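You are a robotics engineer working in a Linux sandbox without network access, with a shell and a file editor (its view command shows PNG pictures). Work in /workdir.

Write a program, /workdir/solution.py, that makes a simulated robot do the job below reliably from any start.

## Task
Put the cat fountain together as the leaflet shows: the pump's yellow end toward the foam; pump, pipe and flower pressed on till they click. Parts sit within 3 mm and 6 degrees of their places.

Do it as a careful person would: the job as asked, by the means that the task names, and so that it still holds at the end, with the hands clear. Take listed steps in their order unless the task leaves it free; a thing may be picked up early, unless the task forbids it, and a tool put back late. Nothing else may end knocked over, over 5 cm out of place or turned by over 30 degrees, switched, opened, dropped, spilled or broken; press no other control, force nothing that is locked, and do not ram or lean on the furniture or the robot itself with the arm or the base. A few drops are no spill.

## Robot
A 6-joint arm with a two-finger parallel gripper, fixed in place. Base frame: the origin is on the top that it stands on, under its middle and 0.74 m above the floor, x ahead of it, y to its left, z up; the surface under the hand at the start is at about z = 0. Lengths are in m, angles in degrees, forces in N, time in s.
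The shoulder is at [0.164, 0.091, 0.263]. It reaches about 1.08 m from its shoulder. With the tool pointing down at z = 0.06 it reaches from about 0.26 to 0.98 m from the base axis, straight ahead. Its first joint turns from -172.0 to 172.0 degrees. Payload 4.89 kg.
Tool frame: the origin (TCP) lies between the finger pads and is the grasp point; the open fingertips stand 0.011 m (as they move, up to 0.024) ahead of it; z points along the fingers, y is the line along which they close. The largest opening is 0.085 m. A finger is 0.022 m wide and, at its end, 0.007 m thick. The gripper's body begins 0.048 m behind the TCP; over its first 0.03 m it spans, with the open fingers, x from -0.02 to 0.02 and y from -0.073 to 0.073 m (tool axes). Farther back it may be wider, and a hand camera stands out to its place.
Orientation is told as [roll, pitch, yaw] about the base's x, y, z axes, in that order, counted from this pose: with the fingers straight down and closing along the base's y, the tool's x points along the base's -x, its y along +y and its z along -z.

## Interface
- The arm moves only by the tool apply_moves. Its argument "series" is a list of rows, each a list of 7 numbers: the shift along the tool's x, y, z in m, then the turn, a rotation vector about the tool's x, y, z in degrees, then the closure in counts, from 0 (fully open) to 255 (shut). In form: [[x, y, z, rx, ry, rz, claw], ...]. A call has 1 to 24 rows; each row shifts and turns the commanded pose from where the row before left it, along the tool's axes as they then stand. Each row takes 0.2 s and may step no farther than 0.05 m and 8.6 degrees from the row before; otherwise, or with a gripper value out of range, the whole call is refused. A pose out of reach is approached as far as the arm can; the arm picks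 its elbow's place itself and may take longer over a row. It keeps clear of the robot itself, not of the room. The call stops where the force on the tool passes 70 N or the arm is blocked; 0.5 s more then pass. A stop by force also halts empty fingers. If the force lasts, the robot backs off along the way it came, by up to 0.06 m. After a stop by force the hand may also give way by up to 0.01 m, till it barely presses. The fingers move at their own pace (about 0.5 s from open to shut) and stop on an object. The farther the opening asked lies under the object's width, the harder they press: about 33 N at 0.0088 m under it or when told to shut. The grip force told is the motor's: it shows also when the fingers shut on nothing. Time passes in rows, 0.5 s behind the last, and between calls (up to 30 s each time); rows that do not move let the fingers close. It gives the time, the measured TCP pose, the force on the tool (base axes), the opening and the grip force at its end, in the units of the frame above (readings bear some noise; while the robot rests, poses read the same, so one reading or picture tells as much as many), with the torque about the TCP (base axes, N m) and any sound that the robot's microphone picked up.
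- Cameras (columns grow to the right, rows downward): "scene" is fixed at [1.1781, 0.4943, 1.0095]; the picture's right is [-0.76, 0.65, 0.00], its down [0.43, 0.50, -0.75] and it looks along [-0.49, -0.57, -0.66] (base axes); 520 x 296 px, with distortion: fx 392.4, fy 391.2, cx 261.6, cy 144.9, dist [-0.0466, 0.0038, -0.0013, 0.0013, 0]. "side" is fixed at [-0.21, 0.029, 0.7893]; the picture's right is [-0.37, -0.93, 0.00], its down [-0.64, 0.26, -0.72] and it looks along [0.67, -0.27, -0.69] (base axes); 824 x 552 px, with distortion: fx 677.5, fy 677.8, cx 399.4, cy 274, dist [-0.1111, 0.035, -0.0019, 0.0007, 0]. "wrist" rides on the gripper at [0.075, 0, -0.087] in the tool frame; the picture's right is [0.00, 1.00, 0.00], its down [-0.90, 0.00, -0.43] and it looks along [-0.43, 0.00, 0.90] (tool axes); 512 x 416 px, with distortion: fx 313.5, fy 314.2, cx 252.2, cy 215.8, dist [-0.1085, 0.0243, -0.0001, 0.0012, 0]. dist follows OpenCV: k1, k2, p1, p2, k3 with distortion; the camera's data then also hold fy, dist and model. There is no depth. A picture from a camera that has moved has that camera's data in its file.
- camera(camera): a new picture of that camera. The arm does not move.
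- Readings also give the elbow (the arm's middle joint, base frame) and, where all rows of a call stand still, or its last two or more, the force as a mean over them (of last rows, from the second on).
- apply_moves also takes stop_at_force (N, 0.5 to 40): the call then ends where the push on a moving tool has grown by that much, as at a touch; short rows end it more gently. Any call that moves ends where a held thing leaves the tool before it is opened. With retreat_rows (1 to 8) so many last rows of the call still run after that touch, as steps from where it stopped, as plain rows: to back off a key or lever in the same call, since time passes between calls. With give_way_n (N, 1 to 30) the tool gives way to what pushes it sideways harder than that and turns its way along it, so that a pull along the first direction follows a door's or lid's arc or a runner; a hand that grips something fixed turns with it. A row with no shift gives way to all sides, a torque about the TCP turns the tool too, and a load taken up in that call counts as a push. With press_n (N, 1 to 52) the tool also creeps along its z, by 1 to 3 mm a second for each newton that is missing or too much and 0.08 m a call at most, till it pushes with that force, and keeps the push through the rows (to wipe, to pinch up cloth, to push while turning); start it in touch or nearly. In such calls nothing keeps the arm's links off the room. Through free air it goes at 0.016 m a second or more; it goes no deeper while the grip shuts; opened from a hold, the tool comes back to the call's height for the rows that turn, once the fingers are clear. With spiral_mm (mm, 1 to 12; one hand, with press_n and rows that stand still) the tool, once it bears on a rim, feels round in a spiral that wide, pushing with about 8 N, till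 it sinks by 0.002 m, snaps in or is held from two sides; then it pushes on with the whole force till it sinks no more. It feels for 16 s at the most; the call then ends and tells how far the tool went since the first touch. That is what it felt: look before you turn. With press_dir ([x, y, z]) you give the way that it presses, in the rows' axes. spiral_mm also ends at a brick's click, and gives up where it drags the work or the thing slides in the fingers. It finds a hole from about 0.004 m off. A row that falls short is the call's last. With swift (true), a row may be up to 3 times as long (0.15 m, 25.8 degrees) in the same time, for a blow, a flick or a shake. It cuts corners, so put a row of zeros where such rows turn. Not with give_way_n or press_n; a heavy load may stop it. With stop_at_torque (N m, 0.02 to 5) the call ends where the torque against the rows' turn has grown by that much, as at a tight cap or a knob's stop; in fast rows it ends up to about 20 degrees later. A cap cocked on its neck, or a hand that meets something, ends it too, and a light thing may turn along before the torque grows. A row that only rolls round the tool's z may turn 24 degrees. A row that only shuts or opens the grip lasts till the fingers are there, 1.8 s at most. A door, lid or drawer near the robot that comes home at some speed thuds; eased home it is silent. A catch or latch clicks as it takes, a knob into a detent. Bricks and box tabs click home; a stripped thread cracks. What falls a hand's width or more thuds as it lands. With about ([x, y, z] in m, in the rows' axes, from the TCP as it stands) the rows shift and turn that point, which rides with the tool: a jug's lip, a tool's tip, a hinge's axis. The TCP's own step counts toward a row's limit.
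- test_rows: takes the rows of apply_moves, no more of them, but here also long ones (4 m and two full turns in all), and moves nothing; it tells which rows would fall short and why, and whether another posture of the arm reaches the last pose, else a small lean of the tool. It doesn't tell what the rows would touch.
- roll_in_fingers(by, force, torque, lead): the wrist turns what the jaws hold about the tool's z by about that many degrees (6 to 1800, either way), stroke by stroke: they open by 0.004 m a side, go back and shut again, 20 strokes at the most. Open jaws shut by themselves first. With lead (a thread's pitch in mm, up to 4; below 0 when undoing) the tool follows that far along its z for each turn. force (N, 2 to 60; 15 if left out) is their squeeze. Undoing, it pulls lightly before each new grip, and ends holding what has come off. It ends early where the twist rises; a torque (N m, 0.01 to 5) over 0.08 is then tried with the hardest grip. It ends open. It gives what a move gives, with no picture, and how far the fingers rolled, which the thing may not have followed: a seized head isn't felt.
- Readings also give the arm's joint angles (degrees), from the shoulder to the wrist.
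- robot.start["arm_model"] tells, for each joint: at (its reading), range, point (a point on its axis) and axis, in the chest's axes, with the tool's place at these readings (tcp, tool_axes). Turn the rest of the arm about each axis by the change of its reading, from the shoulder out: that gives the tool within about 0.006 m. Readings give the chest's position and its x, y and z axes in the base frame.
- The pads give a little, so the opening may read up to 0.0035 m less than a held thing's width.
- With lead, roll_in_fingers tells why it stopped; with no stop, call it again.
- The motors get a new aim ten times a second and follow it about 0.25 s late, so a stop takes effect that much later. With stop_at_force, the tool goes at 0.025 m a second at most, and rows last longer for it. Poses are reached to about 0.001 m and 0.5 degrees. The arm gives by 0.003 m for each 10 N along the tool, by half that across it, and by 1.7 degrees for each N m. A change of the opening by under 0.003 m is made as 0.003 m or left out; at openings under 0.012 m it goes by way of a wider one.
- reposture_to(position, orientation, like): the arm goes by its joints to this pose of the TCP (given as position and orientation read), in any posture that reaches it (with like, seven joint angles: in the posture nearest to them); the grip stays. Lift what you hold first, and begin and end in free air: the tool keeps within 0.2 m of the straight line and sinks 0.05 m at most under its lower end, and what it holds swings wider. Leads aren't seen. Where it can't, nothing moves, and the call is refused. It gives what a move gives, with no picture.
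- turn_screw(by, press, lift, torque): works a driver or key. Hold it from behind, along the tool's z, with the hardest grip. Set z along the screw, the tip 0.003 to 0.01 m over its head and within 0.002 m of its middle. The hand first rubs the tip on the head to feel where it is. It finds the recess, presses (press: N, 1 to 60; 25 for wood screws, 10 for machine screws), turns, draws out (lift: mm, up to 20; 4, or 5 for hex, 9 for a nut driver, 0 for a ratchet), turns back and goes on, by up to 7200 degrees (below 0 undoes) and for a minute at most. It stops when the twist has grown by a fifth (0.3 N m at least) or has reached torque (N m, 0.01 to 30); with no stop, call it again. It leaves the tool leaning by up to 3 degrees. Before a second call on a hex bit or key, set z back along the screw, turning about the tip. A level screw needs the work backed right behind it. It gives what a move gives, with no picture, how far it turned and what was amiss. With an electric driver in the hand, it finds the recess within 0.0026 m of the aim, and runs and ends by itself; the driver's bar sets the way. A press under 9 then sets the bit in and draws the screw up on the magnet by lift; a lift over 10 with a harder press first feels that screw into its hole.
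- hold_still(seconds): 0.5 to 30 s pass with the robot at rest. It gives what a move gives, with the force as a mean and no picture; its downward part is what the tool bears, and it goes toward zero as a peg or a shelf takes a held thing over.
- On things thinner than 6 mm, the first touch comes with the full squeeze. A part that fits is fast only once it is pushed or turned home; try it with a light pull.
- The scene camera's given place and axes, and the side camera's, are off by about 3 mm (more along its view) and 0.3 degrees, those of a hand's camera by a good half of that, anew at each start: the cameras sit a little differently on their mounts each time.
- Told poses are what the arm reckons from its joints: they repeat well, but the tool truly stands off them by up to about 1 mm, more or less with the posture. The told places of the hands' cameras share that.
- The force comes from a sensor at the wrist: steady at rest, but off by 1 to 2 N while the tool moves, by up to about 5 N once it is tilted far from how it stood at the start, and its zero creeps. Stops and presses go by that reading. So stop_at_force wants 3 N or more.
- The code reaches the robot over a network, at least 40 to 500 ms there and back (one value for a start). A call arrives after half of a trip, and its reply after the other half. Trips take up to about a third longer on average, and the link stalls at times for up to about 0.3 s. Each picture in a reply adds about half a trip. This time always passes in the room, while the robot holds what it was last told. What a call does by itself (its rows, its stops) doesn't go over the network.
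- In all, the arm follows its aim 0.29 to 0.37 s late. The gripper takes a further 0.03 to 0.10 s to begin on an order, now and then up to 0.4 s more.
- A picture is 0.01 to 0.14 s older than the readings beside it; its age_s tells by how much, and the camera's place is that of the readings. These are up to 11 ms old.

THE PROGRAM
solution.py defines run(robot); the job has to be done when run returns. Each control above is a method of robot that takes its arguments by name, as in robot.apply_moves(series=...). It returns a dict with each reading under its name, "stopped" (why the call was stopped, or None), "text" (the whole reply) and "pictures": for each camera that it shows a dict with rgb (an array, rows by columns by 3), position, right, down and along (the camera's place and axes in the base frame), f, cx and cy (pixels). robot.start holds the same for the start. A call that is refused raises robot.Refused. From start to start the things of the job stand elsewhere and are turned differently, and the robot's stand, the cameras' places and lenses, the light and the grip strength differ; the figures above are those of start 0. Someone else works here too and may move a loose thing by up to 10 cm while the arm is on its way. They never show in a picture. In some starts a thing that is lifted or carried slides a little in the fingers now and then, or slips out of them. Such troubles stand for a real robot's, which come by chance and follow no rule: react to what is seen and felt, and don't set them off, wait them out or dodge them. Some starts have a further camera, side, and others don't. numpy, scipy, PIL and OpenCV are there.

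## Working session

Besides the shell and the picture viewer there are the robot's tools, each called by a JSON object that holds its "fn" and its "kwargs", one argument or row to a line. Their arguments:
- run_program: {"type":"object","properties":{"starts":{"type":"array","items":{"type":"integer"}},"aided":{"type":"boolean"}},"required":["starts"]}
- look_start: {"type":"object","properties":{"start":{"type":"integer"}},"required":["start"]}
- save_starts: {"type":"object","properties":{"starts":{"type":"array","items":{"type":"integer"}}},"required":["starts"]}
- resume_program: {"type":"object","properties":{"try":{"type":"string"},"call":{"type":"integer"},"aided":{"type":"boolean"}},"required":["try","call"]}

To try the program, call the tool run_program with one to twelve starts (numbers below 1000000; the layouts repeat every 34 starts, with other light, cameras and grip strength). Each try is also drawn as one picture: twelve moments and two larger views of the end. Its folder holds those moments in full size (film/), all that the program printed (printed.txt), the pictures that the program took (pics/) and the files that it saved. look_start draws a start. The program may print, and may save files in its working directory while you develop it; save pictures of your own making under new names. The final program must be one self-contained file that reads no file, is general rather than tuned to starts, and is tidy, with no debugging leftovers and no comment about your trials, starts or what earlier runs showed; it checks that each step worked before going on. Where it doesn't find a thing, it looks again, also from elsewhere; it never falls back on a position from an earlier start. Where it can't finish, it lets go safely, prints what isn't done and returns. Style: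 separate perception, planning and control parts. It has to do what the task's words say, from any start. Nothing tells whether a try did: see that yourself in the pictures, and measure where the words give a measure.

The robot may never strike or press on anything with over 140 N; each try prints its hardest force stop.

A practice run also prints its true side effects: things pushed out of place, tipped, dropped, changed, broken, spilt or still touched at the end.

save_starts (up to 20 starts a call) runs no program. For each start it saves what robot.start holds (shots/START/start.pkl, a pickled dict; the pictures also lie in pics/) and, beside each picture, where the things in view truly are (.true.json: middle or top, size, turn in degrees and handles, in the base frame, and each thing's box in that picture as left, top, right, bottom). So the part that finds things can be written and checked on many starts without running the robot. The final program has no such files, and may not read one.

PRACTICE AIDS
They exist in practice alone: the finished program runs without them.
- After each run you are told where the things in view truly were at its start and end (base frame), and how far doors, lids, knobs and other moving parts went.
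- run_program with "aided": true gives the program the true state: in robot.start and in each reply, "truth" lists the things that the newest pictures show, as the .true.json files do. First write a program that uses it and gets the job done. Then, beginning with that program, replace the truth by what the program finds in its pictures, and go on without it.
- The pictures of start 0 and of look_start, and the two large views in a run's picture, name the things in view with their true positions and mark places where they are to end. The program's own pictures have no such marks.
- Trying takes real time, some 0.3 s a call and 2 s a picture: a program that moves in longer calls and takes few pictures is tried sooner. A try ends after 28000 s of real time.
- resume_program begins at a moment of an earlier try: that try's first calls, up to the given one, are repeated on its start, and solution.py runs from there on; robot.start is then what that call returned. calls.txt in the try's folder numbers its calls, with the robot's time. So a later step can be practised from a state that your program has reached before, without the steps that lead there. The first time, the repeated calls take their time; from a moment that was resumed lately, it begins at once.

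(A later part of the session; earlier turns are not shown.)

```bash
cd /workdir/dev && cat src/a3_fit.py src/a4a_find.py
```

```text
# ======================================================================================
# Perception: pictures and edge fitting
# ======================================================================================

def ramp(values, start, end):
    return np.clip((values - start) / (end - start), 0.0, 1.0)


def surroundings(channel):
    """The median over a wide patch round each pixel."""
    coarse = ndimage.median_filter(channel[4::8, 4::8], 13, mode="reflect")
    return cv2.resize(coarse, channel.shape[::-1])


def colour_maps(rgb):
    """How well each pixel fits each colour, judged against the beige of the table."""
    logs = np.log(rgb + 6)
    red, blue, light = logs[..., 0] - logs[..., 1], logs[..., 2] - logs[..., 1], logs[..., 1]
    table = (red > 0) & (red < 0.22) & (blue > -0.42) & (blue < -0.11) & (light > 3.8)
    usual = [np.median(channel[table]) for channel in (red, blue, light)] if table.mean() > 0.05 else (0.09, -0.24, 5.0)
    red, blue, light = red - usual[0], blue - usual[1], light - usual[2]
    red_around, blue_around = surroundings(red), surroundings(blue)
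    neutral = ramp(red, -0.3, -0.2) * ramp(light, -1.5, -1.0)
    return [ramp(red, -0.14, -0.3) * ramp(blue, 0.5, 0.38),
            ramp(blue, 0.28, 0.42) * ramp(red, -0.1, -0.2),
            ramp(blue, -0.1, -0.3) * ramp(red, 0.3, 0.18),
            ramp(red, -0.03, -0.1) * ramp(blue, 0.2, 0.1) * ramp(red, -0.4, -0.3),
            ramp(light, -0.2, -0.6) * ramp(red, -0.4, -0.25),
            ramp(blue, 0.03, 0.1) * neutral,
            ramp(blue - blue_around, 0.03, 0.08) * neutral,
            ramp(np.hypot(red - red_around, blue - blue_around), 0.12, 0.06)
            * ramp(np.hypot(red_around, 0.5 * blue_around), 0.16, 0.11)]


def vivid(rgb):
    """The picture with its hues made stronger, so that grey stands out on beige."""
    logs = np.log(cv2.GaussianBlur(rgb, (0, 0), 0.7) + 20)
    return rgb + 200 * (logs - logs.mean(axis=2, keepdims=True))


class View:
    """A picture and its camera. The hand camera's also knows where the hand was."""

    def __init__(self, picture, tool=None, opening=None):
        axes = np.column_stack([picture["right"], picture["down"], picture["along"]])
        self.told = pose(Rotation.from_matrix(axes).as_matrix(), picture["position"])
        self.camera = self.told
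        self.tool, self.opening = tool, opening
        self.focal = np.array([picture["f"], picture.get("fy", picture["f"])])
        self.centre = np.array([picture["cx"], picture["cy"]])
        self.lens = np.array(picture.get("dist", np.zeros(5)), float)
        self.rgb = np.asarray(picture["rgb"], np.float32)
        self.size = np.array(self.rgb.shape[1::-1])
        self.vivid = vivid(self.rgb)
        smooth = cv2.GaussianBlur(self.vivid, (0, 0), 0.8)
        self.slopes = [cv2.Sobel(smooth, cv2.CV_32F, dx, 1 - dx, scale=0.125) for dx in (1, 0)]
        steepness = np.sqrt((self.slopes[0] ** 2 + self.slopes[1] ** 2).mean(axis=2))
        self.grain = max(0.4, float(np.percentile(steepness, 40)))

    @cached_property
    def colours(self):
        return colour_maps(cv2.GaussianBlur(self.rgb, (0, 0), 0.7))

    def blockers(self, solids=()):
        """These solids of the room, and the hand if the camera rides on it, in the camera's frame."""
        to_camera = inverse(self.camera)
        hand = [] if self.tool is None else [solid.at(self.tool) for solid in hand_solids(self.opening)]
        return [solid.at(to_camera) for solid in hand + list(solids)]

    def pixels(self, points):
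        """Where points given in the camera's frame show."""
        flat = np.clip(points[..., :2] / np.maximum(points[..., 2:], 1e-6), -1.5, 1.5)
        x, y = flat[..., 0], flat[..., 1]
        k1, k2, p1, p2, k3 = self.lens
        r2 = x * x + y * y
        gain = 1 + r2 * (k1 + r2 * (k2 + r2 * k3))
        bent = np.stack([x * gain + 2 * p1 * x * y + p2 * (r2 + 2 * x * x),
                         y * gain + p1 * (r2 + 2 * y * y) + 2 * p2 * x * y], axis=-1)
        return self.centre + self.focal * bent

    def project(self, points):
        return self.pixels(moved(inverse(self.camera), points))

    def contains(self, pixels, margin=2):
        return ((pixels >= margin) & (pixels <= self.size - 1 - margin)).all(axis=-1)


def lookup(image, pixels):
    return cv2.remap(image, pixels.astype(np.float32), None, cv2.INTER_LINEAR, borderMode=cv2.BORDER_REPLICATE)


# A shape in a view: place(x) is its pose in the camera's frame for the unknowns x,
# and the blockers are solids in that frame which may stand in the way.
Sight = namedtuple("Sight", "view shape place blockers")
Fit = namedtuple("Fit", "x score count")


class EdgeScan:
    """Edge strength across every visible sample, and how the unknowns would move it."""

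    STEP = 0.5

    def __init__(self, sights, x, sigma, reach):
        self.offsets = np.arange(-reach, reach + 0.01, self.STEP)
        scans = [self._scan(sight, x, sigma) for sight in sights]
        self.strength, self.slope, self.weight = (np.concatenate(column) for column in zip(*scans))
        before, middle, after = self.strength[:, :-2], self.strength[:, 1:-1], self.strength[:, 2:]
        self.peaks = np.where((middle > before) & (middle >= after), middle, 0.0)
        bend = np.minimum(before - 2 * middle + after, -1e-9)
        self.peak_at = self.offsets[1:-1] + self.STEP * np.clip(0.5 * (before - after) / bend, -0.5, 0.5)

    def _scan(self, sight, x, sigma):
        view, place = sight.view, sight.place(x)
        index, points = sight.shape.visible(place, sight.blockers)
        pixels = view.pixels(moved(place, points))
        inside = view.contains(pixels)
        samples, points, pixels = sight.shape.samples[index[inside]], points[inside], pixels[inside]
        if not len(points):
            return np.zeros((0, len(self.offsets))), np.zeros((0, len(x))), np.zeros(0)
        along = unit(view.pixels(moved(place, points + 1e-4 * samples[:, 3:6])) - pixels)
        across = np.c_[-along[:, 1], along[:, 0]]
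        slope = np.column_stack([
            ((view.pixels(moved(sight.place(x + 0.01 * step), points)) - pixels) * across).sum(axis=1) / 0.01
            for step in np.diag(sigma)])
        line = pixels[:, None] + self.offsets[None, :, None] * across[:, None]
        gx, gy = (sum(lookup(image, line + side * along[:, None]) for side in (-1.0, 0.0, 1.0)) / 3
                  for image in view.slopes)
        normal = gx * across[:, :1, None] + gy * across[:, 1:, None]
        tangent = gx * along[:, :1, None] + gy * along[:, 1:, None]
        steep = np.sqrt(np.maximum(0.0, (normal ** 2 - 2 * tangent ** 2).mean(axis=2)))
        steep[normal.sum(axis=2) * samples[:, 13:14] > 0] *= 0.25
        steep = np.maximum(0.0, steep - view.grain)
        return steep / (steep + 2.0 + 2 * view.grain), slope, samples[:, 14]

    def guesses(self, start, keep=6):
        """The best of many trial steps (in units of sigma), spread over the prior."""
        trials = start + np.random.default_rng(0).uniform(-2, 2, (2500, len(start)))
        some = np.linspace(0, len(self.weight) - 1, min(400, len(self.weight))).astype(int)
        width = self.offsets[-1] / 8 / self.STEP
        broad = ndimage.gaussian_filter1d(ndimage.maximum_filter1d(self.strength[some], int(width) + 1), width / 2)
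        at = np.rint((trials @ self.slope[some].T - self.offsets[0]) / self.STEP).astype(int)
        within = (at >= 0) & (at < len(self.offsets))
        scores = (broad[np.arange(len(some)), np.clip(at, 0, len(self.offsets) - 1)] * within) @ self.weight[some]
        return trials[np.argsort(-scores)[:keep]]

    def _match(self, step, width):
        miss = self.peak_at - (self.slope @ step)[:, None]
        merit = self.peaks * np.exp(-0.5 * (miss / width) ** 2)
        rows, best = np.arange(len(merit)), merit.argmax(axis=1)
        return miss[rows, best], merit[rows, best] * self.weight

    def settle(self, step, prior, widths, slack):
        """Robust least squares from a first step; gives the step and its score."""
        for width in widths:
            miss, merit = self._match(step, width * slack)
            merit = 0.3 * merit / slack ** 2
            stiffness = self.slope.T @ (self.slope * merit[:, None]) + np.eye(len(step))
            step = step + np.linalg.solve(stiffness, self.slope.T @ (merit * miss) + prior - step)
        return step, self._match(step, 0.8 * slack)[1].sum() / self.weight.sum()


def fit_edges(sights, sigma, reach=16.0, slack=1.0):
    """The unknowns x, expected within sigma of zero, that best lay the shapes on the pictures.

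    Edges are sought up to reach pixels away, and may miss the shapes by about slack pixels.
    """
    sigma, x = np.asarray(sigma, float), np.zeros(len(sigma))
    for stage, span in enumerate((reach, 5.0 * slack, 3.0 * slack)):
        scan = EdgeScan(sights, x, sigma, span)
        if len(scan.weight) < 12:
            return Fit(0 * x, 0.0, 0)
        prior, steps, widths = -x / sigma, [0 * x], (1.5, 1.0, 0.8, 0.7, 0.7)
        if stage == 0 and reach > 5 * slack:
            steps, widths = steps + list(scan.guesses(prior)), (3.0, 2.5, 2.0) + widths
        results = [scan.settle(step, prior, widths, slack) for step in steps]
        step, score = max(results, key=lambda result: result[1] - 0.002 * ((result[0] - prior) ** 2).sum())
        x = x + step * sigma
    return Fit(x, score, len(scan.weight))


# ======================================================================================
# Perception: finding things
# ======================================================================================

Found = namedtuple("Found", "pose score")
LYING = (0.005, 0.005, 0.0004, 0.2, 0.2, 6.0)


def colour_match(means):
    return np.prod([0.2 + 0.8 * mean for mean in means], axis=0)


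def colours_seen(view, shape, where, solids=()):
    """How well the picture has the shape's colours at this pose, from 0.2 or less up to 1."""
    means, blockers = [], view.blockers(solids)
    if shape.turned:
        where = where @ turn(Z, heading(-(inverse(where) @ view.camera)[:2, 3]))
    for colour, spots in shape.patches(where):
        points = moved(inverse(view.camera) @ where, spots)
        pixels = view.pixels(points)
        shows = view.contains(pixels) & ~np.any([solid.hides(points) for solid in blockers] or [False], axis=0)
        means.append(lookup(view.colours[colour], pixels[None, shows]).mean() if shows.any() else 0.6)
    return float(colour_match(means))


def refit(view, shape, guess, sigma, solids=(), pivot=None, reach=12.0, slack=1.0):
    """The pose near the guess that fits the picture; sigma is told along and about the pivot's axes."""
    pivot = pose(position=guess[:3, 3]) if pivot is None else pivot
    before, after = inverse(view.camera) @ pivot, inverse(pivot) @ guess
    sight = Sight(view, shape, lambda x: before @ nudge(x) @ after, view.blockers(solids))
    fit = fit_edges([sight], sigma, reach, slack)
    return Found(pivot @ nudge(fit.x) @ after, fit.score)


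def share_seen(view, shape, where, solids=()):
    """How much of a shape's outline at this pose is in the picture and not hidden."""
    place = inverse(view.camera) @ where
    points = shape.visible(place, view.blockers(solids))[1]
    return view.contains(view.pixels(moved(place, points))).sum() / max(1, len(shape.visible(place)[0]))


def recognise(view, shape, guess, sigma, solids=(), pivot=None, reach=12.0):
    """As refit, but the score also counts the colours, and how much of the shape shows."""
    where, score = refit(view, shape, guess, sigma, solids, pivot, reach, 1.5 if shape.turned else 1.0)
    share = min(1.0, share_seen(view, shape, where, solids) / 0.6)
    return Found(where, score * share * colours_seen(view, shape, where, solids))


class Overhead:
    """A picture redrawn on level planes as if seen from above, to slide the shapes over."""

    DIRECTIONS, UNSEEN = 8, 0.3

    def __init__(self, view, centre, half_width, cell, solids=()):
        self.view, self.cell, self.solids, self.layers = view, cell, solids, {}
        steps = np.arange(-half_width, half_width, 4 * cell)
        points = np.stack(np.meshgrid(centre[0] + steps, centre[1] + steps, [0.02]), axis=-1).reshape(-1, 3)
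        seen = moved(inverse(view.camera), points)
        shows = view.contains(view.pixels(seen)) & (seen[:, 2] > 0)
        low, high = (points[shows].min(axis=0), points[shows].max(axis=0)) if shows.any() else (points[0], points[0])
        self.xs, self.ys = (np.arange(low[axis], high[axis] + 2 * cell, cell) for axis in (0, 1))
        columns, rows = np.meshgrid(*(np.arange(0.0, size, 4) + 1.5 for size in view.size))
        rays = np.stack([columns, rows], axis=-1).reshape(-1, 1, 2)
        lens = np.array([[view.focal[0], 0, view.centre[0]], [0, view.focal[1], view.centre[1]], [0, 0, 1]])
        rays = np.c_[cv2.undistortPoints(rays, lens, view.lens)[:, 0], np.ones(len(rays))]
        rays *= (view.camera[2, 3] / np.maximum(-rays @ view.camera[2, :3], 0.05))[:, None]
        hidden = np.any([solid.hides(rays) for solid in view.blockers(solids)] or [np.zeros(len(rays))], axis=0)
        self.open = cv2.resize(1 - hidden.reshape(rows.shape).astype(np.float32), tuple(map(int, view.size)))

    def layer(self, z):
        """Maps of the edges by direction, and of the colours, on the plane nearest to this height."""
        level = round(z / (2 * self.cell))
        if level not in self.layers:
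            points = np.stack(np.meshgrid(self.xs, self.ys, [level * 2 * self.cell]), axis=-1)[:, :, 0]
            pixels = self.view.project(points)
            shows = (self.view.contains(pixels, 3) & (lookup(self.open, pixels) > 0.9)).astype(np.float32)
            image = cv2.GaussianBlur(lookup(self.view.vivid, pixels), (0, 0), 0.8)
            gx, gy = (cv2.Sobel(image, cv2.CV_32F, dx, 1 - dx, scale=0.125) for dx in (1, 0))
            xx, xy, yy = ((a * b).mean(axis=2) for a, b in ((gx, gx), (gx, gy), (gy, gy)))
            edges = []
            for angle in np.arange(self.DIRECTIONS) * 2 * np.pi / self.DIRECTIONS:
                normal = (xx + yy) / 2 - float(np.cos(angle)) * (xx - yy) / 2 - float(np.sin(angle)) * xy
                steep = np.maximum(0, np.sqrt(np.maximum(0, 5 * normal - 4 * (xx + yy))) - self.view.grain)
                edges.append(cv2.GaussianBlur(steep / (steep + 2.0 + 2 * self.view.grain), (0, 0), 0.9))
            edges = [edge - 0.5 * across for edge, across in zip(edges, np.roll(edges, self.DIRECTIONS // 2, axis=0))]
            colours = [lookup(colour, pixels) for colour in self.view.colours]
            self.layers[level] = [shows * (chart - self.UNSEEN / 2) for chart in edges + colours]
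        return self.layers[level]

    def _mean(self, points, charts):
        """For every cell, the mean of the charts at these offsets from it."""
        total = np.zeros((len(self.ys), len(self.xs)), np.float32)
        height, width = total.shape
        for (x, y, z), chart in zip(points, charts):
            dx, dy = round(x / self.cell), round(y / self.cell)
            if abs(dx) < width and abs(dy) < height:
                total[max(0, -dy):height - max(0, dy), max(0, -dx):width - max(0, dx)] += \
                    self.layer(z)[chart][max(0, dy):height + min(0, dy), max(0, dx):width + min(0, dx)]
        return total / len(points) + self.UNSEEN / 2

    def candidates(self, kind, rest, count):
        """The likeliest poses of a kind that lies in this rest pose."""
        index, points = kind.shape.visible(POINTING_DOWN @ shift(z=-0.6) @ rest)
        samples = kind.shape.samples[index]
        some = np.searchsorted(np.cumsum(samples[:, 14]), (np.arange(64) + 0.5) / 64 * samples[:, 14].sum())
        radius = np.linalg.norm(moved(rest, points)[:, :2], axis=1).max()
        period = kind.period if rest[2, 2] > 0.99 else 360
        yaws = np.linspace(0, period, int(period / np.clip(np.degrees(2.5 * self.cell / radius), 3, 12)), False)
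        scores = []
        for yaw in yaws:
            place = turn(Z, yaw) @ rest
            along = samples[some, 3:6] @ place[:3, :3].T
            charts = np.rint(heading(along.T) / 180 * self.DIRECTIONS).astype(int) % self.DIRECTIONS
            colours = [self._mean(moved(place, spots), [self.DIRECTIONS + colour] * len(spots))
                       for colour, spots in kind.shape.patches(rest)]
            scores.append(self._mean(moved(place, points[some]), charts) * colour_match(colours))
        scores = np.array(scores)
        peaks = np.argwhere((scores == ndimage.maximum_filter(scores, (5, 9, 9), mode=("wrap", "nearest", "nearest")))
                            & (scores > max(0.05, 0.5 * scores.max())))
        peaks = peaks[np.argsort(-scores[tuple(peaks.T)])[:count]]
        return [flat_pose(self.xs[x], self.ys[y], yaws[yaw]) @ rest for yaw, y, x in peaks]

    def find(self, kind, count=4, rests=None):
        """Sightings of a kind on the table, the best first."""
        found = []
        for rest in rests or kind.rests[:1]:
            for guess in self.candidates(kind, rest, count):
                sigma = np.array(LYING) * (self.cell / 0.003, self.cell / 0.003, 1, 1, 1, 0.7)
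                found.append(recognise(self.view, kind.shape, guess, sigma, self.solids, guess @ inverse(rest), 8.0))
        return sorted(found, key=lambda sighting: -sighting.score)
```

```bash
cd /workdir/dev && cat src/a4b_eye.py
```

```text
# ======================================================================================
# Perception: the record of the room
# ======================================================================================

class Room:
    """What is known of the things on the table, and of the one in the hand."""

    def __init__(self, bowl, leaflet):
        self.bowl, self.leaflet = bowl, leaflet
        self.loose, self.seated = [], {}
        self.held, self.hold = None, None

    def fountain(self):
        return [self.bowl] + list(self.seated.values())

    def move_fountain(self, bowl_pose):
        before, self.bowl.pose = inverse(self.bowl.pose), levelled(bowl_pose)
        for thing in self.seated.values():
            thing.pose = self.bowl.pose @ before @ thing.pose

    def seat(self, step):
        """Where a step's part belongs: square with the bowl, and centred by the part that takes it."""
        seat = self.bowl.pose @ step.seat
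        for base in STEPS:
            if base.name == step.base:
                seat[:2, 3] = (self.seated[base.name].pose @ inverse(base.seat) @ step.seat)[:2, 3]
        return seat

    def is_seat(self, step, where):
        """Whether a step's part at this pose is in its place, or only lacks the press that makes it click."""
        error = inverse(nearest_variant(step.kind, self.bowl.pose @ step.seat, where)) @ where
        return np.linalg.norm(error[:2, 3]) < 0.0028 and abs(error[2, 3]) < 0.004 and turn_between(error, np.eye(4)) < 5

    def missing(self):
        """The kinds of the parts whose places are not known."""
        kinds = [step.kind for step in STEPS if step.name not in self.seated]
        for thing in self.loose + ([self.held] if self.held else []):
            kinds.remove(thing.kind)
        return kinds

    def fixtures(self):
        """The leaflet, the wall behind it and the wall of the corner to its left."""
        walls = Solid.box((-3, 0.08, 0), (3, 1, 3)), Solid.box((-3, -3, 0), (-0.72, 1, 3))
        return ([solid.at(self.leaflet.pose, 0.012) for solid in LEAFLET.shape.solids]
                + [wall.at(self.leaflet.pose) for wall in walls])

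    def obstacles(self, but=None):
        solids = self.fixtures() + [solid for thing in self.fountain() if thing is not but for solid in thing.solids()]
        return solids + [solid.at(thing.pose, 0.004) for thing in self.loose if thing is not but
                         for solid in thing.kind.shape.solids]

    def screens(self, but=None):
        """The solids that can hide something."""
        things = [self.leaflet] + self.fountain() + self.loose + ([self.held] if self.held else [])
        return STAND + [solid for thing in things if thing is not but for solid in thing.solids()]

    def cells(self, size):
        """Points of the table in front of the leaflet, as far as the arm reaches."""
        grid = np.array(list(itertools.product(np.arange(-0.56, 0.57, size), np.arange(-0.7, 0.01, size), [0.0])))
        grid = moved(self.leaflet.pose, grid)
        radius = np.linalg.norm(grid[:, :2] - SHOULDER[:2], axis=1)
        return grid[(radius > 0.17) & (radius < 1.08)]

    def spots(self):
        """Places to put a part down: well inside the table."""
        cells = self.cells(0.05)
        x, y, _ = moved(inverse(self.leaflet.pose), cells).T
        return cells[(np.abs(x) < 0.34) & (y > -0.61) & (y < -0.15), :2]

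    def has_space_for(self, thing):
        """Whether a thing could lie there: on the table, and not where another one is."""
        x, y = (inverse(self.leaflet.pose) @ thing.pose)[:2, 3]
        points = moved(thing.pose, outline_points(thing.kind)) * (1, 1, 0) + 0.003 * Z
        others = Bodies(STAND + [solid for other in self.fountain() + self.loose for solid in other.solids()])
        return abs(x) < 0.65 and -0.8 < y < 0.08 and others.gap(np.c_[points, np.zeros(len(points))]) > -0.001

    def admit(self, sightings):
        """Records the best of these (score, thing) pairs for the parts that are missing."""
        for score, thing in sorted(sightings, key=lambda sighting: -sighting[0] / sighting[1].kind.plain):
            if score > thing.kind.plain and thing.kind in self.missing() and self.has_space_for(thing):
                self.loose.append(thing)


def find_landmarks(views):
    """The bowl and the leaflet that stands behind it, as things; None if either does not show."""
    bowls = [found for view in views for found in Overhead(view, (0.3, 0.0), 1.0, 0.004, STAND).find(BOWL)]
    bowl = max(bowls, key=lambda found: found.score, default=Found(np.eye(4), 0.0))
    leaflet = Found(np.eye(4), 0.0)
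    for view in views:
        for found in Overhead(view, bowl.pose[:2, 3], 0.9, 0.008).find(LEAFLET, 10):
            x, y = (inverse(found.pose) @ bowl.pose)[:2, 3]
            if abs(x) < 0.5 and -0.7 < y < -0.12 and inverse(found.pose)[1, 3] < -0.25 and found.score > leaflet.score:
                leaflet = found
    log("landmarks", bowl.score, leaflet.score, off_truth(BOWL, bowl.pose))  #dev
    if bowl.score < 0.22 or leaflet.score < 0.3:
        return None
    return Thing(BOWL, levelled(bowl.pose)), Thing(LEAFLET, levelled(leaflet.pose))


def calibrate(views, thing, solids):
    """The hand camera's true place on its mount, and a thing's pose, from views all round the thing."""
    def sight(view):
        return Sight(view, thing.kind.shape,
                     lambda x: inverse(view.told @ nudge(x[3:])) @ thing.pose @ flat_pose(*x[:3]), view.blockers(solids))

    fit = fit_edges([sight(view) for view in views], (0.003, 0.003, 1.5, 0.002, 0.002, 0.002, 0.2, 0.2, 0.2), 10.0)
    return nudge(fit.x[3:]), Found(thing.pose @ flat_pose(*fit.x[:3]), fit.score)


def measure_leaflet(views, room):
    """The leaflet's pose from pictures that each show a piece of its outline."""
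    def sight(view):
        return Sight(view, LEAFLET.shape, lambda x: inverse(view.camera) @ room.leaflet.pose @ flat_pose(*x),
                     view.blockers(room.screens(room.leaflet)))

    fit = fit_edges([sight(view) for view in views], (0.01, 0.01, 1.0), 24.0, 1.5)
    log("leaflet", fit.x * (1e3, 1e3, 1), fit.score, fit.count)  #dev
    return room.leaflet.pose @ flat_pose(*fit.x) if fit.score > 0.6 and fit.count > 30 else room.leaflet.pose


def spot_parts(view, room, centre, lost=None):
    """Sightings of the missing parts round a point, as (score, thing) pairs. A lost one may have tumbled."""
    overhead = Overhead(view, centre, 0.45, 0.002, room.screens())
    sightings = [(found.score, Thing(kind, found.pose)) for kind in set(room.missing())
                 for found in overhead.find(kind, 4, kind.rests + (kind.tumbles if kind is lost else []))]
    log("spot", [(t.kind.name, round(float(s), 2), off_truth(t.kind, t.pose)) for s, t in sightings if s > 0.75 * t.kind.plain])  #dev
    return sightings


def measure_lying(view, room, thing):
    """A loose part's pose from a close picture. Nearby fits compete, as it may have been nudged or turned."""
    kind, screens = thing.kind, room.screens(thing)
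    best = recognise(view, kind.shape, thing.pose, LYING, screens)
    rests = kind.rests_like(thing.pose)
    overhead = Overhead(view, thing.pose[:2, 3], 0.16, 0.0015, screens)
    for found in overhead.find(kind, 3, rests if best.score < 0.5 else rests[:1]):
        if found.score > best.score + 0.05 and distance(found.pose, thing.pose) < 0.13:
            best = Found(nearest_variant(kind, found.pose, thing.pose), found.score)
    log("lying", kind.name, best.score, off_truth(kind, best.pose), distance(best.pose, thing.pose) * 1e3)  #dev
    return best


def measure_held(view, room, expected):
    """The pose of the part in the fingers, and whether it has slid from where it is expected.

    Depth is hard to see, so the plainest account that fits is taken: the part is held
    fast, else it has sagged under its weight, else it has been pushed askew.
    """
    thing, closing = room.held, view.tool[:3, 1]
    shape = thing.kind.shape
    if thing.kind.soft:
        across = abs(closing @ expected[:3, 1]) > 0.7
        shape = foam_shape(width=view.opening) if across else foam_shape(thickness=view.opening)
    level = unit(cross(closing, -Z))
    pads = moved(view.tool, (0.0, 0.0, tip_reach(room.hold.width) - PAD))
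    pivot = pose(np.column_stack([level, closing, cross(level, closing)]), pads)

    def fit(sigma, reach):
        return refit(view, shape, expected, sigma, room.screens(thing), pivot, reach, slack=1.6)

    best = fast = fit((0.001, 0.0007, 0.0004, 0.3, 0.6, 0.6), 9.0)
    sagged = fit((0.0007, 0.0007, 0.005, 0.4, 1.0, 0.8), 30.0)
    if sagged.score > best.score + 0.06 and sagged.pose[2, 3] < expected[2, 3] - 0.0015:
        best = sagged
    askew = fit((0.004, 0.001, 0.005, 1.5, 8.0, 3.0), 30.0)
    if askew.score > best.score + 0.15:
        best = askew
    c = inverse(pivot) @ best.pose @ inverse(expected) @ pivot  #dev
    log("held", thing.kind.name, "fast" if best is fast else "slid" if best is sagged else "slidfree", c[:3, 3] * 1e3, rotation_vector(c), np.array([fast.score, sagged.score, askew.score]))  #dev
    return best, best is not fast


def measure_fountain(view, room, guess=None, sigma=(0.003, 0.003, 1.5)):
    """The bowl's pose, judged by all that is in it too; None where too little of it shows."""
    guess = room.bowl.pose if guess is None else guess
    before = inverse(view.camera) @ guess
    change = guess @ inverse(room.bowl.pose)

    def sight(thing):
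        after = inverse(room.bowl.pose) @ thing.pose
        others = [solid.at(change) for other in room.fountain() if other is not thing for solid in other.solids()]
        others += room.held.solids() if room.held else []
        return Sight(view, thing.kind.shape, lambda x: before @ flat_pose(*x) @ after, view.blockers(others))

    fit = fit_edges([sight(thing) for thing in room.fountain()], (*sigma, 0.0003), 12.0)
    log("fountain", fit.x * [1e3, 1e3, 1, 1e3], fit.score, fit.count, off_truth(BOWL, guess @ flat_pose(*fit.x[:3])))  #dev
    return Found(guess @ flat_pose(*fit.x[:3]), fit.score) if fit.count >= 70 else None


def find_fountain(view, room):
    """The bowl's pose after it has been moved; None if it does not show."""
    cover = room.seated.get("dish", room.bowl)
    rest = shift(z=cover.pose[2, 3])
    overhead = Overhead(view, cover.pose[:2, 3], 0.25, 0.002, room.held.solids() if room.held else [])
    guesses = [levelled(guess) @ turn(Z, yaw) for guess in overhead.candidates(cover.kind, rest, 3) for yaw in (0, 180)]
    found = [measure_fountain(view, room, guess) for guess in guesses if turn_between(guess, room.bowl.pose) < 90]
    return max(filter(None, found), key=lambda sighting: sighting.score, default=None)


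def measure_placed(view, room, thing, seat):
    """Fits of a part that was left in the bowl: one flat on its seat, and the best one with any tilt."""
    shape, screens = thing.kind.shape, room.screens(thing)
    flat = refit(view, shape, seat, (0.0015, 0.0015, 0.0003, 0.1, 0.1, 1.5), screens, slack=1.3)
    flat = Found(raised(levelled(flat.pose), seat[2, 3]), flat.score)
    return flat, measure_askew(view, room, thing)


def measure_askew(view, room, thing):
    """The pose of a part that may lean on something."""
    middle = shift(*thing.kind.shape.samples[:, :3].mean(axis=0))
    lean = min(20.0, np.degrees(0.006 / thing.kind.radius))
    guesses = [thing.pose @ middle @ turn(axis, angle) @ inverse(middle)
               for axis, angle in ((X, 0), (X, lean), (X, -lean), (Y, lean), (Y, -lean))]
    return max((refit(view, thing.kind.shape, guess, (0.003, 0.003, 0.002, lean / 3, lean / 3, 4.0), room.screens(thing),
                      pose(position=(guess @ middle)[:3, 3]), 16.0, 1.3) for guess in guesses),
               key=lambda found: found.score)


def nearest_variant(kind, where, near):
    return min(variants(kind, where), key=lambda variant: turn_between(variant, near))
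```

```bash
cd /workdir/dev && cat src/a5_plan.py src/a6_tasks.py
```

```text
# ======================================================================================
# Planning: the arm and the room
# ======================================================================================

SHOULDER = np.array([0.06, 0.0, 0.2631])
UPPER_ARM, FOREARM, SIDE_STEP, WRIST_LINK, HAND_LENGTH = 0.425, 0.392, 0.134, 0.1, 0.242
JOINTS_LOW = np.array([-168.0, -30.0, 14.0, -60.0, 20.0, -171.0])
JOINTS_HIGH = np.array([168.0, 108.0, 157.5, 268.0, 160.0, 171.0])
TABLE = Solid.box((-3, -3, -1), (3, 3, 0))
STAND = [Solid.box((-0.125, -0.22, 0.07), (0.148, 0.122, 0.1)), Solid.drum(0.12, 0.0, 0.07),
         Solid.drum(0.075, 0.1, 0.2).at(shift(0.06))]
POLE = Solid.drum(0.03, 0.1, 1.2).at(shift(-0.08, -0.168))
ROW_LENGTH, ROW_TURN = 0.04, 7.5


def cross(a, b):
    return np.array([a[1] * b[2] - a[2] * b[1], a[2] * b[0] - a[0] * b[2], a[0] * b[1] - a[1] * b[0]])


def joints_for(tool):
    """The elbow-up joint angles for a tool pose, or None."""
    ahead = tool[:3, 2]
    wrist = tool[:3, 3] - HAND_LENGTH * ahead - SHOULDER
    radius = np.hypot(wrist[0], wrist[1])
    if radius < SIDE_STEP + 0.01:
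        return None
    pan = np.arctan2(wrist[1], wrist[0]) - np.arcsin(SIDE_STEP / radius)
    out, side = np.array([np.cos(pan), np.sin(pan), 0.0]), np.array([-np.sin(pan), np.cos(pan), 0.0])
    link = unit(cross(ahead, side))
    far, high = (wrist - WRIST_LINK * link) @ out, wrist[2] - WRIST_LINK * link[2]
    cosine = (far ** 2 + high ** 2 - UPPER_ARM ** 2 - FOREARM ** 2) / (2 * UPPER_ARM * FOREARM)
    if abs(cosine) > 1:
        return None
    elbow = np.arccos(cosine)
    lift = np.arctan2(far, high) - np.arctan2(FOREARM * np.sin(elbow), UPPER_ARM + FOREARM * cosine)
    pitch = lift + elbow + np.pi / 2 - np.arctan2(link @ out, link[2])
    roll = np.arctan2(cross(tool[:3, 0], link) @ ahead, -link @ tool[:3, 0])
    return np.degrees([pan, lift, elbow, pitch, np.arccos(np.clip(ahead @ side, -1, 1)), roll])


def balls(start, end, radius, count):
    return np.c_[np.linspace(start, end, count), np.full(count, radius)]


def posture(joints):
    """The tool's pose, and the shoulder with the upper arm, the forearm and the wrist as balls."""
    pan, lift, elbow, pitch, swing, roll = np.radians(joints)
    out, side = np.array([np.cos(pan), np.sin(pan), 0.0]), np.array([-np.sin(pan), np.cos(pan), 0.0])
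    upper, lower, link = (out * np.sin(angle) + Z * np.cos(angle)
                          for angle in (lift, lift + elbow, lift + elbow + np.pi / 2 - pitch))
    bend = SHOULDER + UPPER_ARM * upper
    end = bend + FOREARM * lower
    wrist = end + SIDE_STEP * side + WRIST_LINK * link
    ahead = side * np.cos(swing) + cross(side, link) * np.sin(swing)
    x = -link * np.cos(roll) - cross(ahead, link) * np.sin(roll)
    tool = pose(np.column_stack([x, cross(ahead, x), ahead]), wrist + HAND_LENGTH * ahead)
    near = np.vstack([balls(SHOULDER, SHOULDER + 0.16 * side, 0.06, 4), balls(SHOULDER - 0.1 * Z, SHOULDER, 0.06, 3),
                      balls(SHOULDER + 0.138 * side, bend + 0.138 * side, 0.052, 9)])
    middle = np.vstack([balls(bend, bend + 0.138 * side, 0.06, 4), balls(bend, end, 0.04, 9)])
    far = np.vstack([balls(end - 0.013 * side, end + 0.127 * side, 0.042, 4),
                     balls(wrist - 0.11 * link, wrist + 0.01 * link, 0.042, 4),
                     balls(wrist - 0.02 * ahead, wrist + 0.07 * ahead, 0.042, 3)])
    return tool, near, middle, far


class Bodies:
    """Many solids, to be measured against many balls at once."""

    def __init__(self, solids):
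        self.normals = np.vstack([solid.normals for solid in solids])
        self.offsets = np.concatenate([solid.offsets for solid in solids])
        self.firsts = np.cumsum([0] + [len(solid.offsets) for solid in solids[:-1]])

    def gap(self, rows):
        gaps = np.maximum.reduceat(self.normals @ rows[:, :3].T - self.offsets[:, None], self.firsts)
        return float((gaps.min(axis=0) - rows[:, 3]).min())


def straight(start, goal, length=ROW_LENGTH):
    """Poses along the straight line to the goal, one for each row."""
    count = int(np.ceil(max(distance(start, goal) / length, turn_between(start, goal) / ROW_TURN, 1)))
    return [between(start, goal, (index + 1) / count) for index in range(count)]


class Space:
    """Where the hand can be among some solids, at one opening and with what it holds."""

    STAND, POLE = Bodies(STAND), Bodies([POLE])

    def __init__(self, solids, opening, load=np.zeros((0, 3))):
        self.room = Bodies([TABLE] + solids)
        self.hand = np.vstack([hand_balls(opening), np.c_[load, np.zeros(len(load))]])

    def clearance(self, tool):
        """The gap to the room; below zero also where the arm cannot take this pose."""
        joints = joints_for(tool)
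        if joints is None:
            return -1.0
        slack = 0.02 * min((joints - JOINTS_LOW).min(), (JOINTS_HIGH - joints).min())
        _, near, middle, far = posture(joints)
        hand = np.c_[moved(tool, self.hand[:, :3]), self.hand[:, 3]]
        outer = np.vstack([hand, far])
        own = min((spatial.distance.cdist(outer[:, :3], near[:, :3]) - outer[:, 3:] - near[:, 3]).min(),
                  self.STAND.gap(outer), self.POLE.gap(np.vstack([outer, middle, near])))
        thick = hand[:, 3] > 0
        return min(slack, 5 * (own - 0.014), self.room.gap(hand[~thick]),
                   self.room.gap(np.vstack([hand[thick], far, middle])) - 0.008)

    def least_clearance(self, start, goal):
        least = self.clearance(start)
        for tool in straight(start, goal, 0.012):
            if least < 0:
                break
            least = min(least, self.clearance(tool))
        return least

    def _sweep(self, first, last, needed):
        """The poses of a move by the joints, one for each row, or None if it comes too close."""
        rough = [posture(joints)[0] for joints in np.linspace(first, last, 9)]
        rows = 8 * max(max(distance(a, b) / ROW_LENGTH, turn_between(a, b) / ROW_TURN) for a, b in zip(rough, rough[1:]))
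        tools = [posture(joints)[0] for joints in np.linspace(first, last, 2 * int(rows + 1) + 1)[1:]]
        if all(self.clearance(tool) >= needed(tool) for tool in tools[3::4] + tools):
            return tools[1::2]
        return None

    def route(self, start, goal):
        """A clear way to the goal, as direct as may be, or None."""
        return self._route(start, goal, 0.025) or self._route(start, goal, 0.008)

    def _route(self, start, goal, margin):
        ends = [(end, self.clearance(end) - 0.002) for end in (start, goal)]
        if ends[0][1] < -0.9 or ends[1][1] < -0.002:
            return None

        def needed(tool):
            return min([margin] + [gap + 0.15 * distance(tool, end) for end, gap in ends])

        stops = [start, goal] + [via for via in detours(start) + detours(goal) if self.clearance(via) >= needed(via)]
        joints = [joints_for(stop) for stop in stops]
        lengths = np.array([[0.02 + distance(a, b) + turn_between(a, b) / 900 for a in stops] for b in stops])
        sweeps = {}
        while True:
            before = csgraph.dijkstra(lengths, indices=0, return_predecessors=True)[1]
            if before[1] < 0:
                return None
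            legs = [(before[1], 1)]
            while legs[0][0] != 0:
                legs.insert(0, (before[legs[0][0]], legs[0][0]))
            for a, b in legs:
                sweeps[a, b] = sweeps.get((a, b)) or self._sweep(joints[a], joints[b], needed)
                if not sweeps[a, b]:
                    lengths[a, b] = 0
                    break
            else:
                return [tool for leg in legs for tool in sweeps[leg]]


def detours(tool):
    """Poses by which to leave or reach a tight one: higher up, farther back, aside, or upright at an easy radius."""
    vias = [raised(tool, height) for height in (0.04, 0.09, 0.15)] + [tool @ shift(z=-back) for back in (0.05, 0.12)]
    vias += [shift(x, y, z) @ tool for x, y in circle(0.07, 6) for z in (0.01, 0.05)]
    joints = joints_for(tool)
    for lift, elbow in ((10.0, 122.0), (0.0, 112.0), (25.0, 85.0)):
        vias.append(posture([np.clip(joints[0], -90, 90), lift, elbow, lift + elbow, 90.0, joints[5]])[0])
    return vias


# ======================================================================================
# Planning: holds, stopovers and viewpoints
# ======================================================================================

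BACK_OFF = 0.04
Grip = namedtuple("Grip", "cost opening")
Transfer = namedtuple("Transfer", "cost hold target opening")


def tilt(tool):
    return angle_between(tool[:3, 2], -Z)


def variants(kind, seat):
    """All poses in which a kind fills this seat."""
    return [seat @ turn(Z, yaw) for yaw in np.arange(0, 360, kind.period)]


def outline_points(kind):
    """Points all over a part, to keep it clear of the room while it is carried."""
    points = kind.shape.samples[:, :3]
    return points[np.unique(np.rint(points / 0.012), axis=0, return_index=True)[1]]


def lifted(tool):
    """Just clear of the table, and back the way that the hand came."""
    return raised(tool, 0.012) @ shift(z=-0.02)


def hover_height(kind, seat):
    """How far over its seat a part is measured before it goes in."""
    return max(kind.entry + 0.025, 0.095 - seat[2, 3])


def rise_from(room, thing):
    """How far a part has to go straight up to be out of the bowl; None for one on the table."""
    inside = (np.abs((inverse(room.bowl.pose) @ thing.pose)[:2, 3]) < (0.1, 0.075)).all()
    return hover_height(thing.kind, thing.pose) if inside else None


class Site:
    """A part at one pose among other solids: how the hand can take it there, or leave it."""

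    def __init__(self, kind, where, solids, rise=None, spares=(0.018, 0.012, 0.007), open_side=np.zeros(3)):
        self.where, self.rise, self.spares, self.open_side = where, rise, spares, open_side
        self.solids, self.own = solids, Thing(kind, where).solids()
        self.spaces, self.grips = {}, {}

    def _fits(self, hold, opening):
        if opening not in self.spaces:
            self.spaces[opening] = Space(self.solids + self.own, opening), Space(self.solids, opening)
        beside, holding = self.spaces[opening]
        tool = self.where @ hold.tool
        shut = tool @ shift(z=tip_reach(hold.width) - tip_reach(opening))
        return (beside.least_clearance(shut, tool @ shift(z=-BACK_OFF)) > 0.001
                and holding.least_clearance(tool, raised(tool, self.rise) if self.rise else lifted(tool)) > 0.001)

    def grip(self, hold):
        """The widest opening that fits for this hold and what it costs, or None."""
        if id(hold) not in self.grips:
            tool, grip = self.where @ hold.tool, None
            if tilt(tool) < 66 and self._fits(hold, hold.width + self.spares[-1]):
                spare = next(spare for spare in self.spares if self._fits(hold, hold.width + spare))
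                cost = (tilt(tool) / 45) ** 2 + 40 * (self.spares[0] - spare) + 0.2 * (joints_for(tool)[5] / 170) ** 4
                grip = Grip(cost + 0.3 * max(0.0, -tool[:3, 0] @ self.open_side), hold.width + spare)
            self.grips[id(hold)] = grip
        return self.grips[id(hold)]


def best_transfer(holds, source, targets, limit=np.inf):
    """The cheapest way to take a part from one site to one of some others, or None."""
    def least_cost(hold, site):
        return hold.cost + (tilt(source.where @ hold.tool) / 45) ** 2 + 1.5 * (tilt(site.where @ hold.tool) / 45) ** 2

    best = None
    for least, hold, site in sorted(((least_cost(hold, site), hold, site) for hold in holds for site in targets),
                                    key=lambda option: option[0]):
        if least >= (best.cost if best else limit):
            break
        take = source.grip(hold)
        leave = take and site.grip(hold)
        if leave:
            swing = abs(joints_for(source.where @ hold.tool)[5] - joints_for(site.where @ hold.tool)[5])
            cost = hold.cost + take.cost + 1.5 * leave.cost + swing / 900
            if cost < (best.cost if best else limit):
                best = Transfer(cost, hold, site.where, take.opening)
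    return best


def stopovers(kind, rest, source, solids, spots):
    """Sites on the bare table where a part can be put down in this rest pose, the handiest first."""
    room = Bodies(solids + STAND)
    points = outline_points(kind)
    places = []
    for spot, yaw in itertools.product(spots, range(0, 360, 30)):
        where = flat_pose(*spot, yaw) @ rest
        gap = room.gap(np.c_[moved(where, points), np.zeros(len(points))])
        if gap > 0.02:
            awkward = abs(np.linalg.norm(spot - SHOULDER[:2]) - 0.55)
            places.append((distance(source, where) + 2 * awkward - 3 * min(gap, 0.08), len(places), where))
    return [Site(kind, where, solids, spares=(0.012, 0.007)) for *_, where in sorted(places)]


def seat_site(room, step, where, solids):
    """A seat as a site. The camera sees it best from the side away from the bowl's middle."""
    outward = unit(room.bowl.pose[:3, :2] @ step.seat[:2, 3])
    return Site(step.kind, where, solids, hover_height(step.kind, where), (0.01, 0.006), outward)


def plan_transfer(room, thing, step, banned):
    """How to bring a part to its seat, and True; where no one hold does it well, to a stopover, and False."""
    kind, solids = thing.kind, room.obstacles(thing)
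    holds = [hold for hold in kind.holds
             if all(turn_between(thing.pose @ hold.tool, tool) > 12 or distance(thing.pose @ hold.tool, tool) > 0.02
                    for tool in banned)]
    source = Site(kind, thing.pose, solids, rise_from(room, thing))
    seats = [seat_site(room, step, where, solids) for where in variants(kind, room.seat(step))]
    direct = best_transfer(holds, source, seats)
    if direct and direct.cost < kind.fair_cost:
        return direct, True
    takers = [hold for hold in holds if source.grip(hold)]
    givers = [hold for hold in holds if any(site.grip(hold) for site in seats)]
    sites = stopovers(kind, kind.rests[0], thing.pose, solids, room.spots())[:150] if takers and givers else []
    for limit, site in itertools.product((kind.fair_cost, direct.cost - 0.5 if direct else np.inf), sites):
        first = best_transfer(givers, site, seats, limit) and best_transfer(takers, source, [site])
        if first:
            return first, False
    if sites and not direct:
        # A tumbled part needs room to be set upright, so it is first moved as it lies.
        for site in stopovers(kind, kind.rests_like(thing.pose)[0], thing.pose, solids, room.spots())[:60]:
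            first = best_transfer(holds, site, sites[:24]) and best_transfer(takers, source, [site])
            if first:
                return first, False
    return direct, True


def plan_lift(space, tool, rise):
    """The way up from a pick: out of the bowl, or, where there is room, above all that lies about."""
    if rise:
        return straight(tool, raised(tool, rise), 0.006)
    tops = [raised(lifted(tool), height) for height in (0.045, 0.025)]
    top = next((top for top in tops if space.least_clearance(lifted(tool), top) > 0.004), None)
    way = straight(tool, raised(tool, 0.012), 0.006) + [lifted(tool)]
    return way if top is None else way + straight(lifted(tool), top, 0.025)


def plan_peek(space, kind, tool):
    """A wide part hides the bowl from the camera, unless it is held a little aside."""
    aside = shift(*(-0.016 * unit(tool[:3, 0] * (1, 1, 0)))) @ tool
    return aside if kind.radius > 0.09 and space.least_clearance(aside, tool) > 0.003 else tool


def plan_release(hold, sites):
    """The first of these sites at which a part held this way can be let go, and the opening for it."""
    for site in sites:
        grip = site.grip(hold)
        if grip:
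            return site.where, grip.opening
    return None, None


def plan_press(room, thing):
    """The most upright pose in which the shut fingertips rest on a part's top, or None."""
    space = Space(room.obstacles(thing), 0.0)
    top = moved(thing.pose, (0.0, 0.0, thing.kind.knob))
    for lean in (0, 8, -8, 16, -16, 25, -25):
        tools = [flat_pose(*top[:2], yaw, top[2]) @ turn(Y, lean) @ POINTING_DOWN @ shift(z=-tip_reach(0.0))
                 for yaw in range(0, 360, 30)]
        tools = [tool for tool in tools if space.least_clearance(tool, raised(tool, 0.03)) > 0.003]
        if tools:
            return min(tools, key=lambda tool: abs(joints_for(tool)[5]))
    return None


def free_space(room, opening):
    """Where the hand can go, with what it holds."""
    if not room.held:
        return Space(room.obstacles(), opening)
    return Space(room.obstacles(), room.hold.width, moved(inverse(room.hold.tool), outline_points(room.held.kind)))


def viewpoints(room, space, tool, point, span, subject=None, unlike=()):
    """Tool poses whose camera sees a point from this far, the best first: near the tool, and unlike some others."""
    joints, screens, options = joints_for(tool), room.screens(subject), []
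    for yaw, lean in itertools.product(range(0, 360, 30), (0, 25, -20, 45)):
        option = flat_pose(*point[:2], yaw, point[2]) @ turn(Y, lean) @ POINTING_DOWN @ inverse(CAMERA_MOUNT @ shift(z=span))
        if space.clearance(option) > 0.03:
            to_camera = inverse(option @ CAMERA_MOUNT)
            hidden = any(solid.at(to_camera).hides(moved(to_camera, [point]))[0] for solid in screens)
            alike = sum(max(0.0, 100 - turn_between(option, other)) / 30 for other in unlike)
            cost = abs(lean - 10) / 60 + 3 * hidden + alike + np.abs(joints_for(option) - joints).max() / 200
            options.append((cost, len(options), option))
    return [option for *_, option in sorted(options)]


class Coverage:
    """Which parts of the table are still to be looked at, those near a point first."""

    def __init__(self, room, near, spread):
        self.room, self.cells = room, room.cells(0.04)
        self.wanted = np.exp(-np.linalg.norm(self.cells[:, :2] - near[:2], axis=1) / spread)
        self.apart = spatial.distance.cdist(self.cells, self.cells)

    def next_point(self, span):
        """Where to look from this far, or None when all has been seen."""
        if (self.wanted > 0).mean() < 0.03:
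            return None
        index = np.argmax(np.exp(-(2 * self.apart / span) ** 2) @ self.wanted * (0.3 + (self.wanted > 0)))
        self.wanted[self.apart[index] < 0.2 * span] = 0
        return self.cells[index] + 0.03 * Z

    def cover(self, view, span):
        seen = moved(inverse(view.camera), self.cells)
        screens = STAND + self.room.leaflet.solids()
        hidden = np.any([solid.hides(seen) for solid in view.blockers(screens)], axis=0)
        self.wanted[view.contains(view.pixels(seen), 35) & (seen[:, 2] < 1.45 * span) & ~hidden] = 0
```

```bash
cd /workdir/dev && cat src/a7_arm.py src/a8_scout.py
```

```text
# ======================================================================================
# Control: the arm
# ======================================================================================

class Setback(Exception):
    """Something went wrong in a way that looking again may mend."""


class Arm:
    """Moves the hand. Rows build on the commanded pose, so that is tracked here as the aim."""

    def __init__(self, robot):
        self.robot, self.claw, self.clicks = robot, 0, 0
        self._read(robot.start)
        self.aim = self.tool

    def _read(self, reply):
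        rotation = Rotation.from_euler("xyz", reply["orientation"], degrees=True).as_matrix()
        self.tool = pose(rotation, reply["position"]) @ POINTING_DOWN
        self.opening, self.force = reply["grip_width"], np.array(reply["contact_force"])
        self.grip_force = reply["finger_force"]  #dev
        self.stopped = reply.get("stopped")
        self.clicks += bool(re.search("heard:.*(snap|click)", reply.get("text", "")))
        log_reply(self, reply)  #dev

    def _send(self, tools, **options):
        steps = [inverse(a) @ b for a, b in zip([self.aim] + tools, tools)]
        rows = [[*map(float, step[:3, 3]), *map(float, rotation_vector(step)), self.claw] for step in steps]
        self._read(self.robot.apply_moves(series=rows, **options))
        self.aim = self.tool if self.stopped else tools[-1]

    def follow(self, tools):
        """Goes through free air, a row for each pose."""
        for first in range(0, len(tools), 24):
            self._send(tools[first:first + 24])
            if self.stopped or distance(self.aim, self.tool) > 0.008:
                self.aim = self.tool
                raise Setback(f"the arm stopped on its way ({self.stopped})")
        astray = distance(self.aim, self.tool) > 0.002 or turn_between(self.aim, self.tool) > 1
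        self.aim = between(self.aim, self.tool, 1.0 if astray else 0.3)

    def move(self, goal, length=0.02):
        self.follow(straight(self.aim, goal, length))

    def feel(self, goal, force=4.0, length=0.003):
        """Goes straight toward the goal until it touches something; tells whether it did."""
        start = self.aim
        way = goal[:3, 3] - start[:3, 3]
        self._send(straight(start, goal, max(length, np.linalg.norm(way) / 23)), stop_at_force=force)
        if self.stopped and "row's line" in self.stopped:
            self.aim = between(start, goal, (self.tool[:3, 3] - start[:3, 3]) @ way / (way @ way))
        return bool(self.stopped)

    def press_till_click(self, force, depth):
        """Pushes down step by step, up to this force and depth, and eases off; tells whether it clicked."""
        start, clicks, top, rest = self.aim, self.clicks, self.tool[2, 3], self.force[2]
        for _ in range(12):
            self._send([raised(self.aim, -0.001), raised(self.aim, -0.002)])
            log("push", self.force, (top - self.tool[2, 3]) * 1e3)  #dev
            if self.clicks > clicks or self.stopped or self.force[2] - rest > force or top - self.tool[2, 3] > depth:
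                break
        self._send(straight(self.aim, self.tool if self.stopped else raised(start, self.tool[2, 3] - top), 0.004))
        return self.clicks > clicks

    def set_opening(self, opening, wait=True):
        self.claw = int(np.clip(round(255 * (1 - opening / WIDEST)), 0, 255))
        if wait:
            self.wait()

    def wait(self):
        self._send([self.aim])

    def asked_opening(self):
        return WIDEST * (1 - self.claw / 255)


# ======================================================================================
# Control: looking
# ======================================================================================

class Scout:
    """Carries the hand camera about, and keeps the record of the room up to date."""

    def __init__(self, robot, arm):
        self.robot, self.arm = robot, arm
        self.mount_error = np.eye(4)
        self.room = None
        self.phantoms = []
        self.leaflet_views = []

    def shoot(self):
        picture = self.robot.camera(camera="wrist")["pictures"]["wrist"]
        view = View(picture, self.arm.tool, self.arm.opening)
        view.camera = view.told @ self.mount_error
        if self.room and self.room.held:
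            self.room.held.pose = self.arm.tool @ inverse(self.room.hold.tool)
        log_view(self, picture, view)  #dev
        return view

    def space(self):
        return free_space(self.room, self.arm.asked_opening())

    def travel(self, goal):
        route = self.space().route(self.arm.aim, goal)
        if route is None:
            raise Setback("there is no clear way")
        self.arm.follow(route)

    def look_at(self, point, span, subject=None, unlike=()):
        """A picture of a point from about this far, or None if the camera cannot get there."""
        space = self.space()
        for scale in (1.0, 0.8, 1.25):
            for tool in viewpoints(self.room, space, self.arm.aim, point, scale * span, subject, unlike)[:3]:
                route = space.route(self.arm.aim, tool)
                if route:
                    self.arm.follow(route)
                    return self.shoot()
        return None

    def find_room(self):
        """Finds the bowl and the leaflet by the fixed cameras, else by turning the hand where it is."""
        views = [View(picture) for name, picture in self.robot.start["pictures"].items() if name != "wrist"]
        home = self.arm.aim
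        for yaw in (0, 70, 140, -70, -140, None):
            landmarks = find_landmarks(views)
            if landmarks:
                self.room = Room(*landmarks)
                return
            if yaw is not None and Space([], WIDEST).least_clearance(home, home @ turn(Z, yaw)) > 0:
                self.arm.move(home @ turn(Z, yaw))
                views.append(self.shoot())
                self.arm.move(home)
        raise Setback("the bowl and the leaflet were not found")

    def measure_bowl(self):
        """Looks at the empty bowl from three sides, which also tells how the camera sits on the hand."""
        room, views = self.room, []
        for span in (0.27, 0.22, 0.3):
            centre = moved(room.bowl.pose, (0, 0, 0.04))
            view = self.look_at(centre, span, room.bowl, [view.tool for view in views])
            if view is None:
                raise Setback("the bowl cannot be looked at")
            found = Overhead(view, centre, 0.25, 0.002, room.screens(room.bowl)).find(BOWL)
            log("bowl", [round(float(f.score), 2) for f in found], found and off_truth(BOWL, found[0].pose))  #dev
            if found and found[0].score > 0.3:
                views = [other for other in views if distance(found[0].pose, room.bowl.pose) < 0.012] + [view]
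                room.bowl.pose = levelled(found[0].pose)
        if len(views) < 2:
            raise Setback("the bowl is not where it seemed to be")
        fits = [calibrate(views, Thing(BOWL, room.bowl.pose @ turn(Z, yaw)), room.screens(room.bowl)) for yaw in (0, 180)]
        self.mount_error, found = max(fits, key=lambda fit: fit[1].score)
        log("mount", self.mount_error[:3, 3] * 1e3, rotation_vector(self.mount_error), [f[1].score for f in fits], off_truth(BOWL, found.pose))  #dev
        room.bowl.pose = found.pose

    def search(self, near, spread, lost=None):
        """Looks over the table, from a point outward, until a lost kind, or else all that is missing, is found."""
        room, known, sightings = self.room, list(self.room.loose), []
        for span in (0.28, 0.36) if lost else (0.42, 0.28):
            coverage = Coverage(room, near, spread)
            while (point := coverage.next_point(span)) is not None:
                view = self.look_at(point, span)
                if view is None:
                    continue
                self.track_leaflet(view)
                coverage.cover(view, span)
                room.loose = list(known)
                for score, thing in spot_parts(view, room, point, lost):
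                    doubts = sum(other.kind is thing.kind and distance(other.pose, thing.pose) < 0.02
                                 for other in self.phantoms)
                    sightings.append((score * 0.7 ** doubts, thing))
                room.admit(sightings)
                log("missing", [k.name for k in room.missing()])  #dev
                if not room.missing() or (lost and lost not in room.missing()):
                    return

    def confirm(self, thing):
        """Measures a loose part from where the hand is, and tells whether it lies just as it did before."""
        before, found = thing.pose, measure_lying(self.shoot(), self.room, thing)
        if found.score < 0.85 * thing.kind.plain:
            self.room.loose.remove(thing)
            self.phantoms.append(thing)
            raise Setback("the part is not where it was seen")
        thing.pose = found.pose
        if distance(before, thing.pose) > 0.012 or turn_between(before, thing.pose) > 12:
            raise Setback("the part has been moved")
        return distance(before, thing.pose) < 0.0025 and turn_between(before, thing.pose) < 3

    def track_leaflet(self, view):
        """Makes the leaflet's pose more exact with the first few pictures that show it."""
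        if len(self.leaflet_views) < 5 and share_seen(view, LEAFLET.shape, self.room.leaflet.pose) > 0.1:
            self.leaflet_views.append(view)
            self.room.leaflet.pose = measure_leaflet(self.leaflet_views, self.room)

    def track_fountain(self, view, sigma=(0.003, 0.003, 1.5)):
        """Follows the bowl in a picture, if it shows there; tells whether it stands where it stood."""
        before, found = self.room.bowl.pose, measure_fountain(view, self.room, sigma=sigma)
        if found and found.score < 0.3:
            found = max(found, find_fountain(view, self.room) or found, key=lambda sighting: sighting.score)
            if found.score < 0.3:
                return False
        if found:
            self.room.move_fountain(found.pose)
        return distance(before, self.room.bowl.pose) < 0.008

    def review_fountain(self):
        """Looks at the bowl from farther off, and from other sides if need be."""
        room, tools = self.room, []
        for span in (0.26, 0.34, 0.42):
            view = self.look_at(moved(room.bowl.pose, (0, 0, 0.07)), span, room.bowl, tools)
            if view and (self.track_fountain(view) or self.track_fountain(view)):
                return view
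            tools.append(self.arm.aim)
        raise Setback("the bowl was not found again")
```

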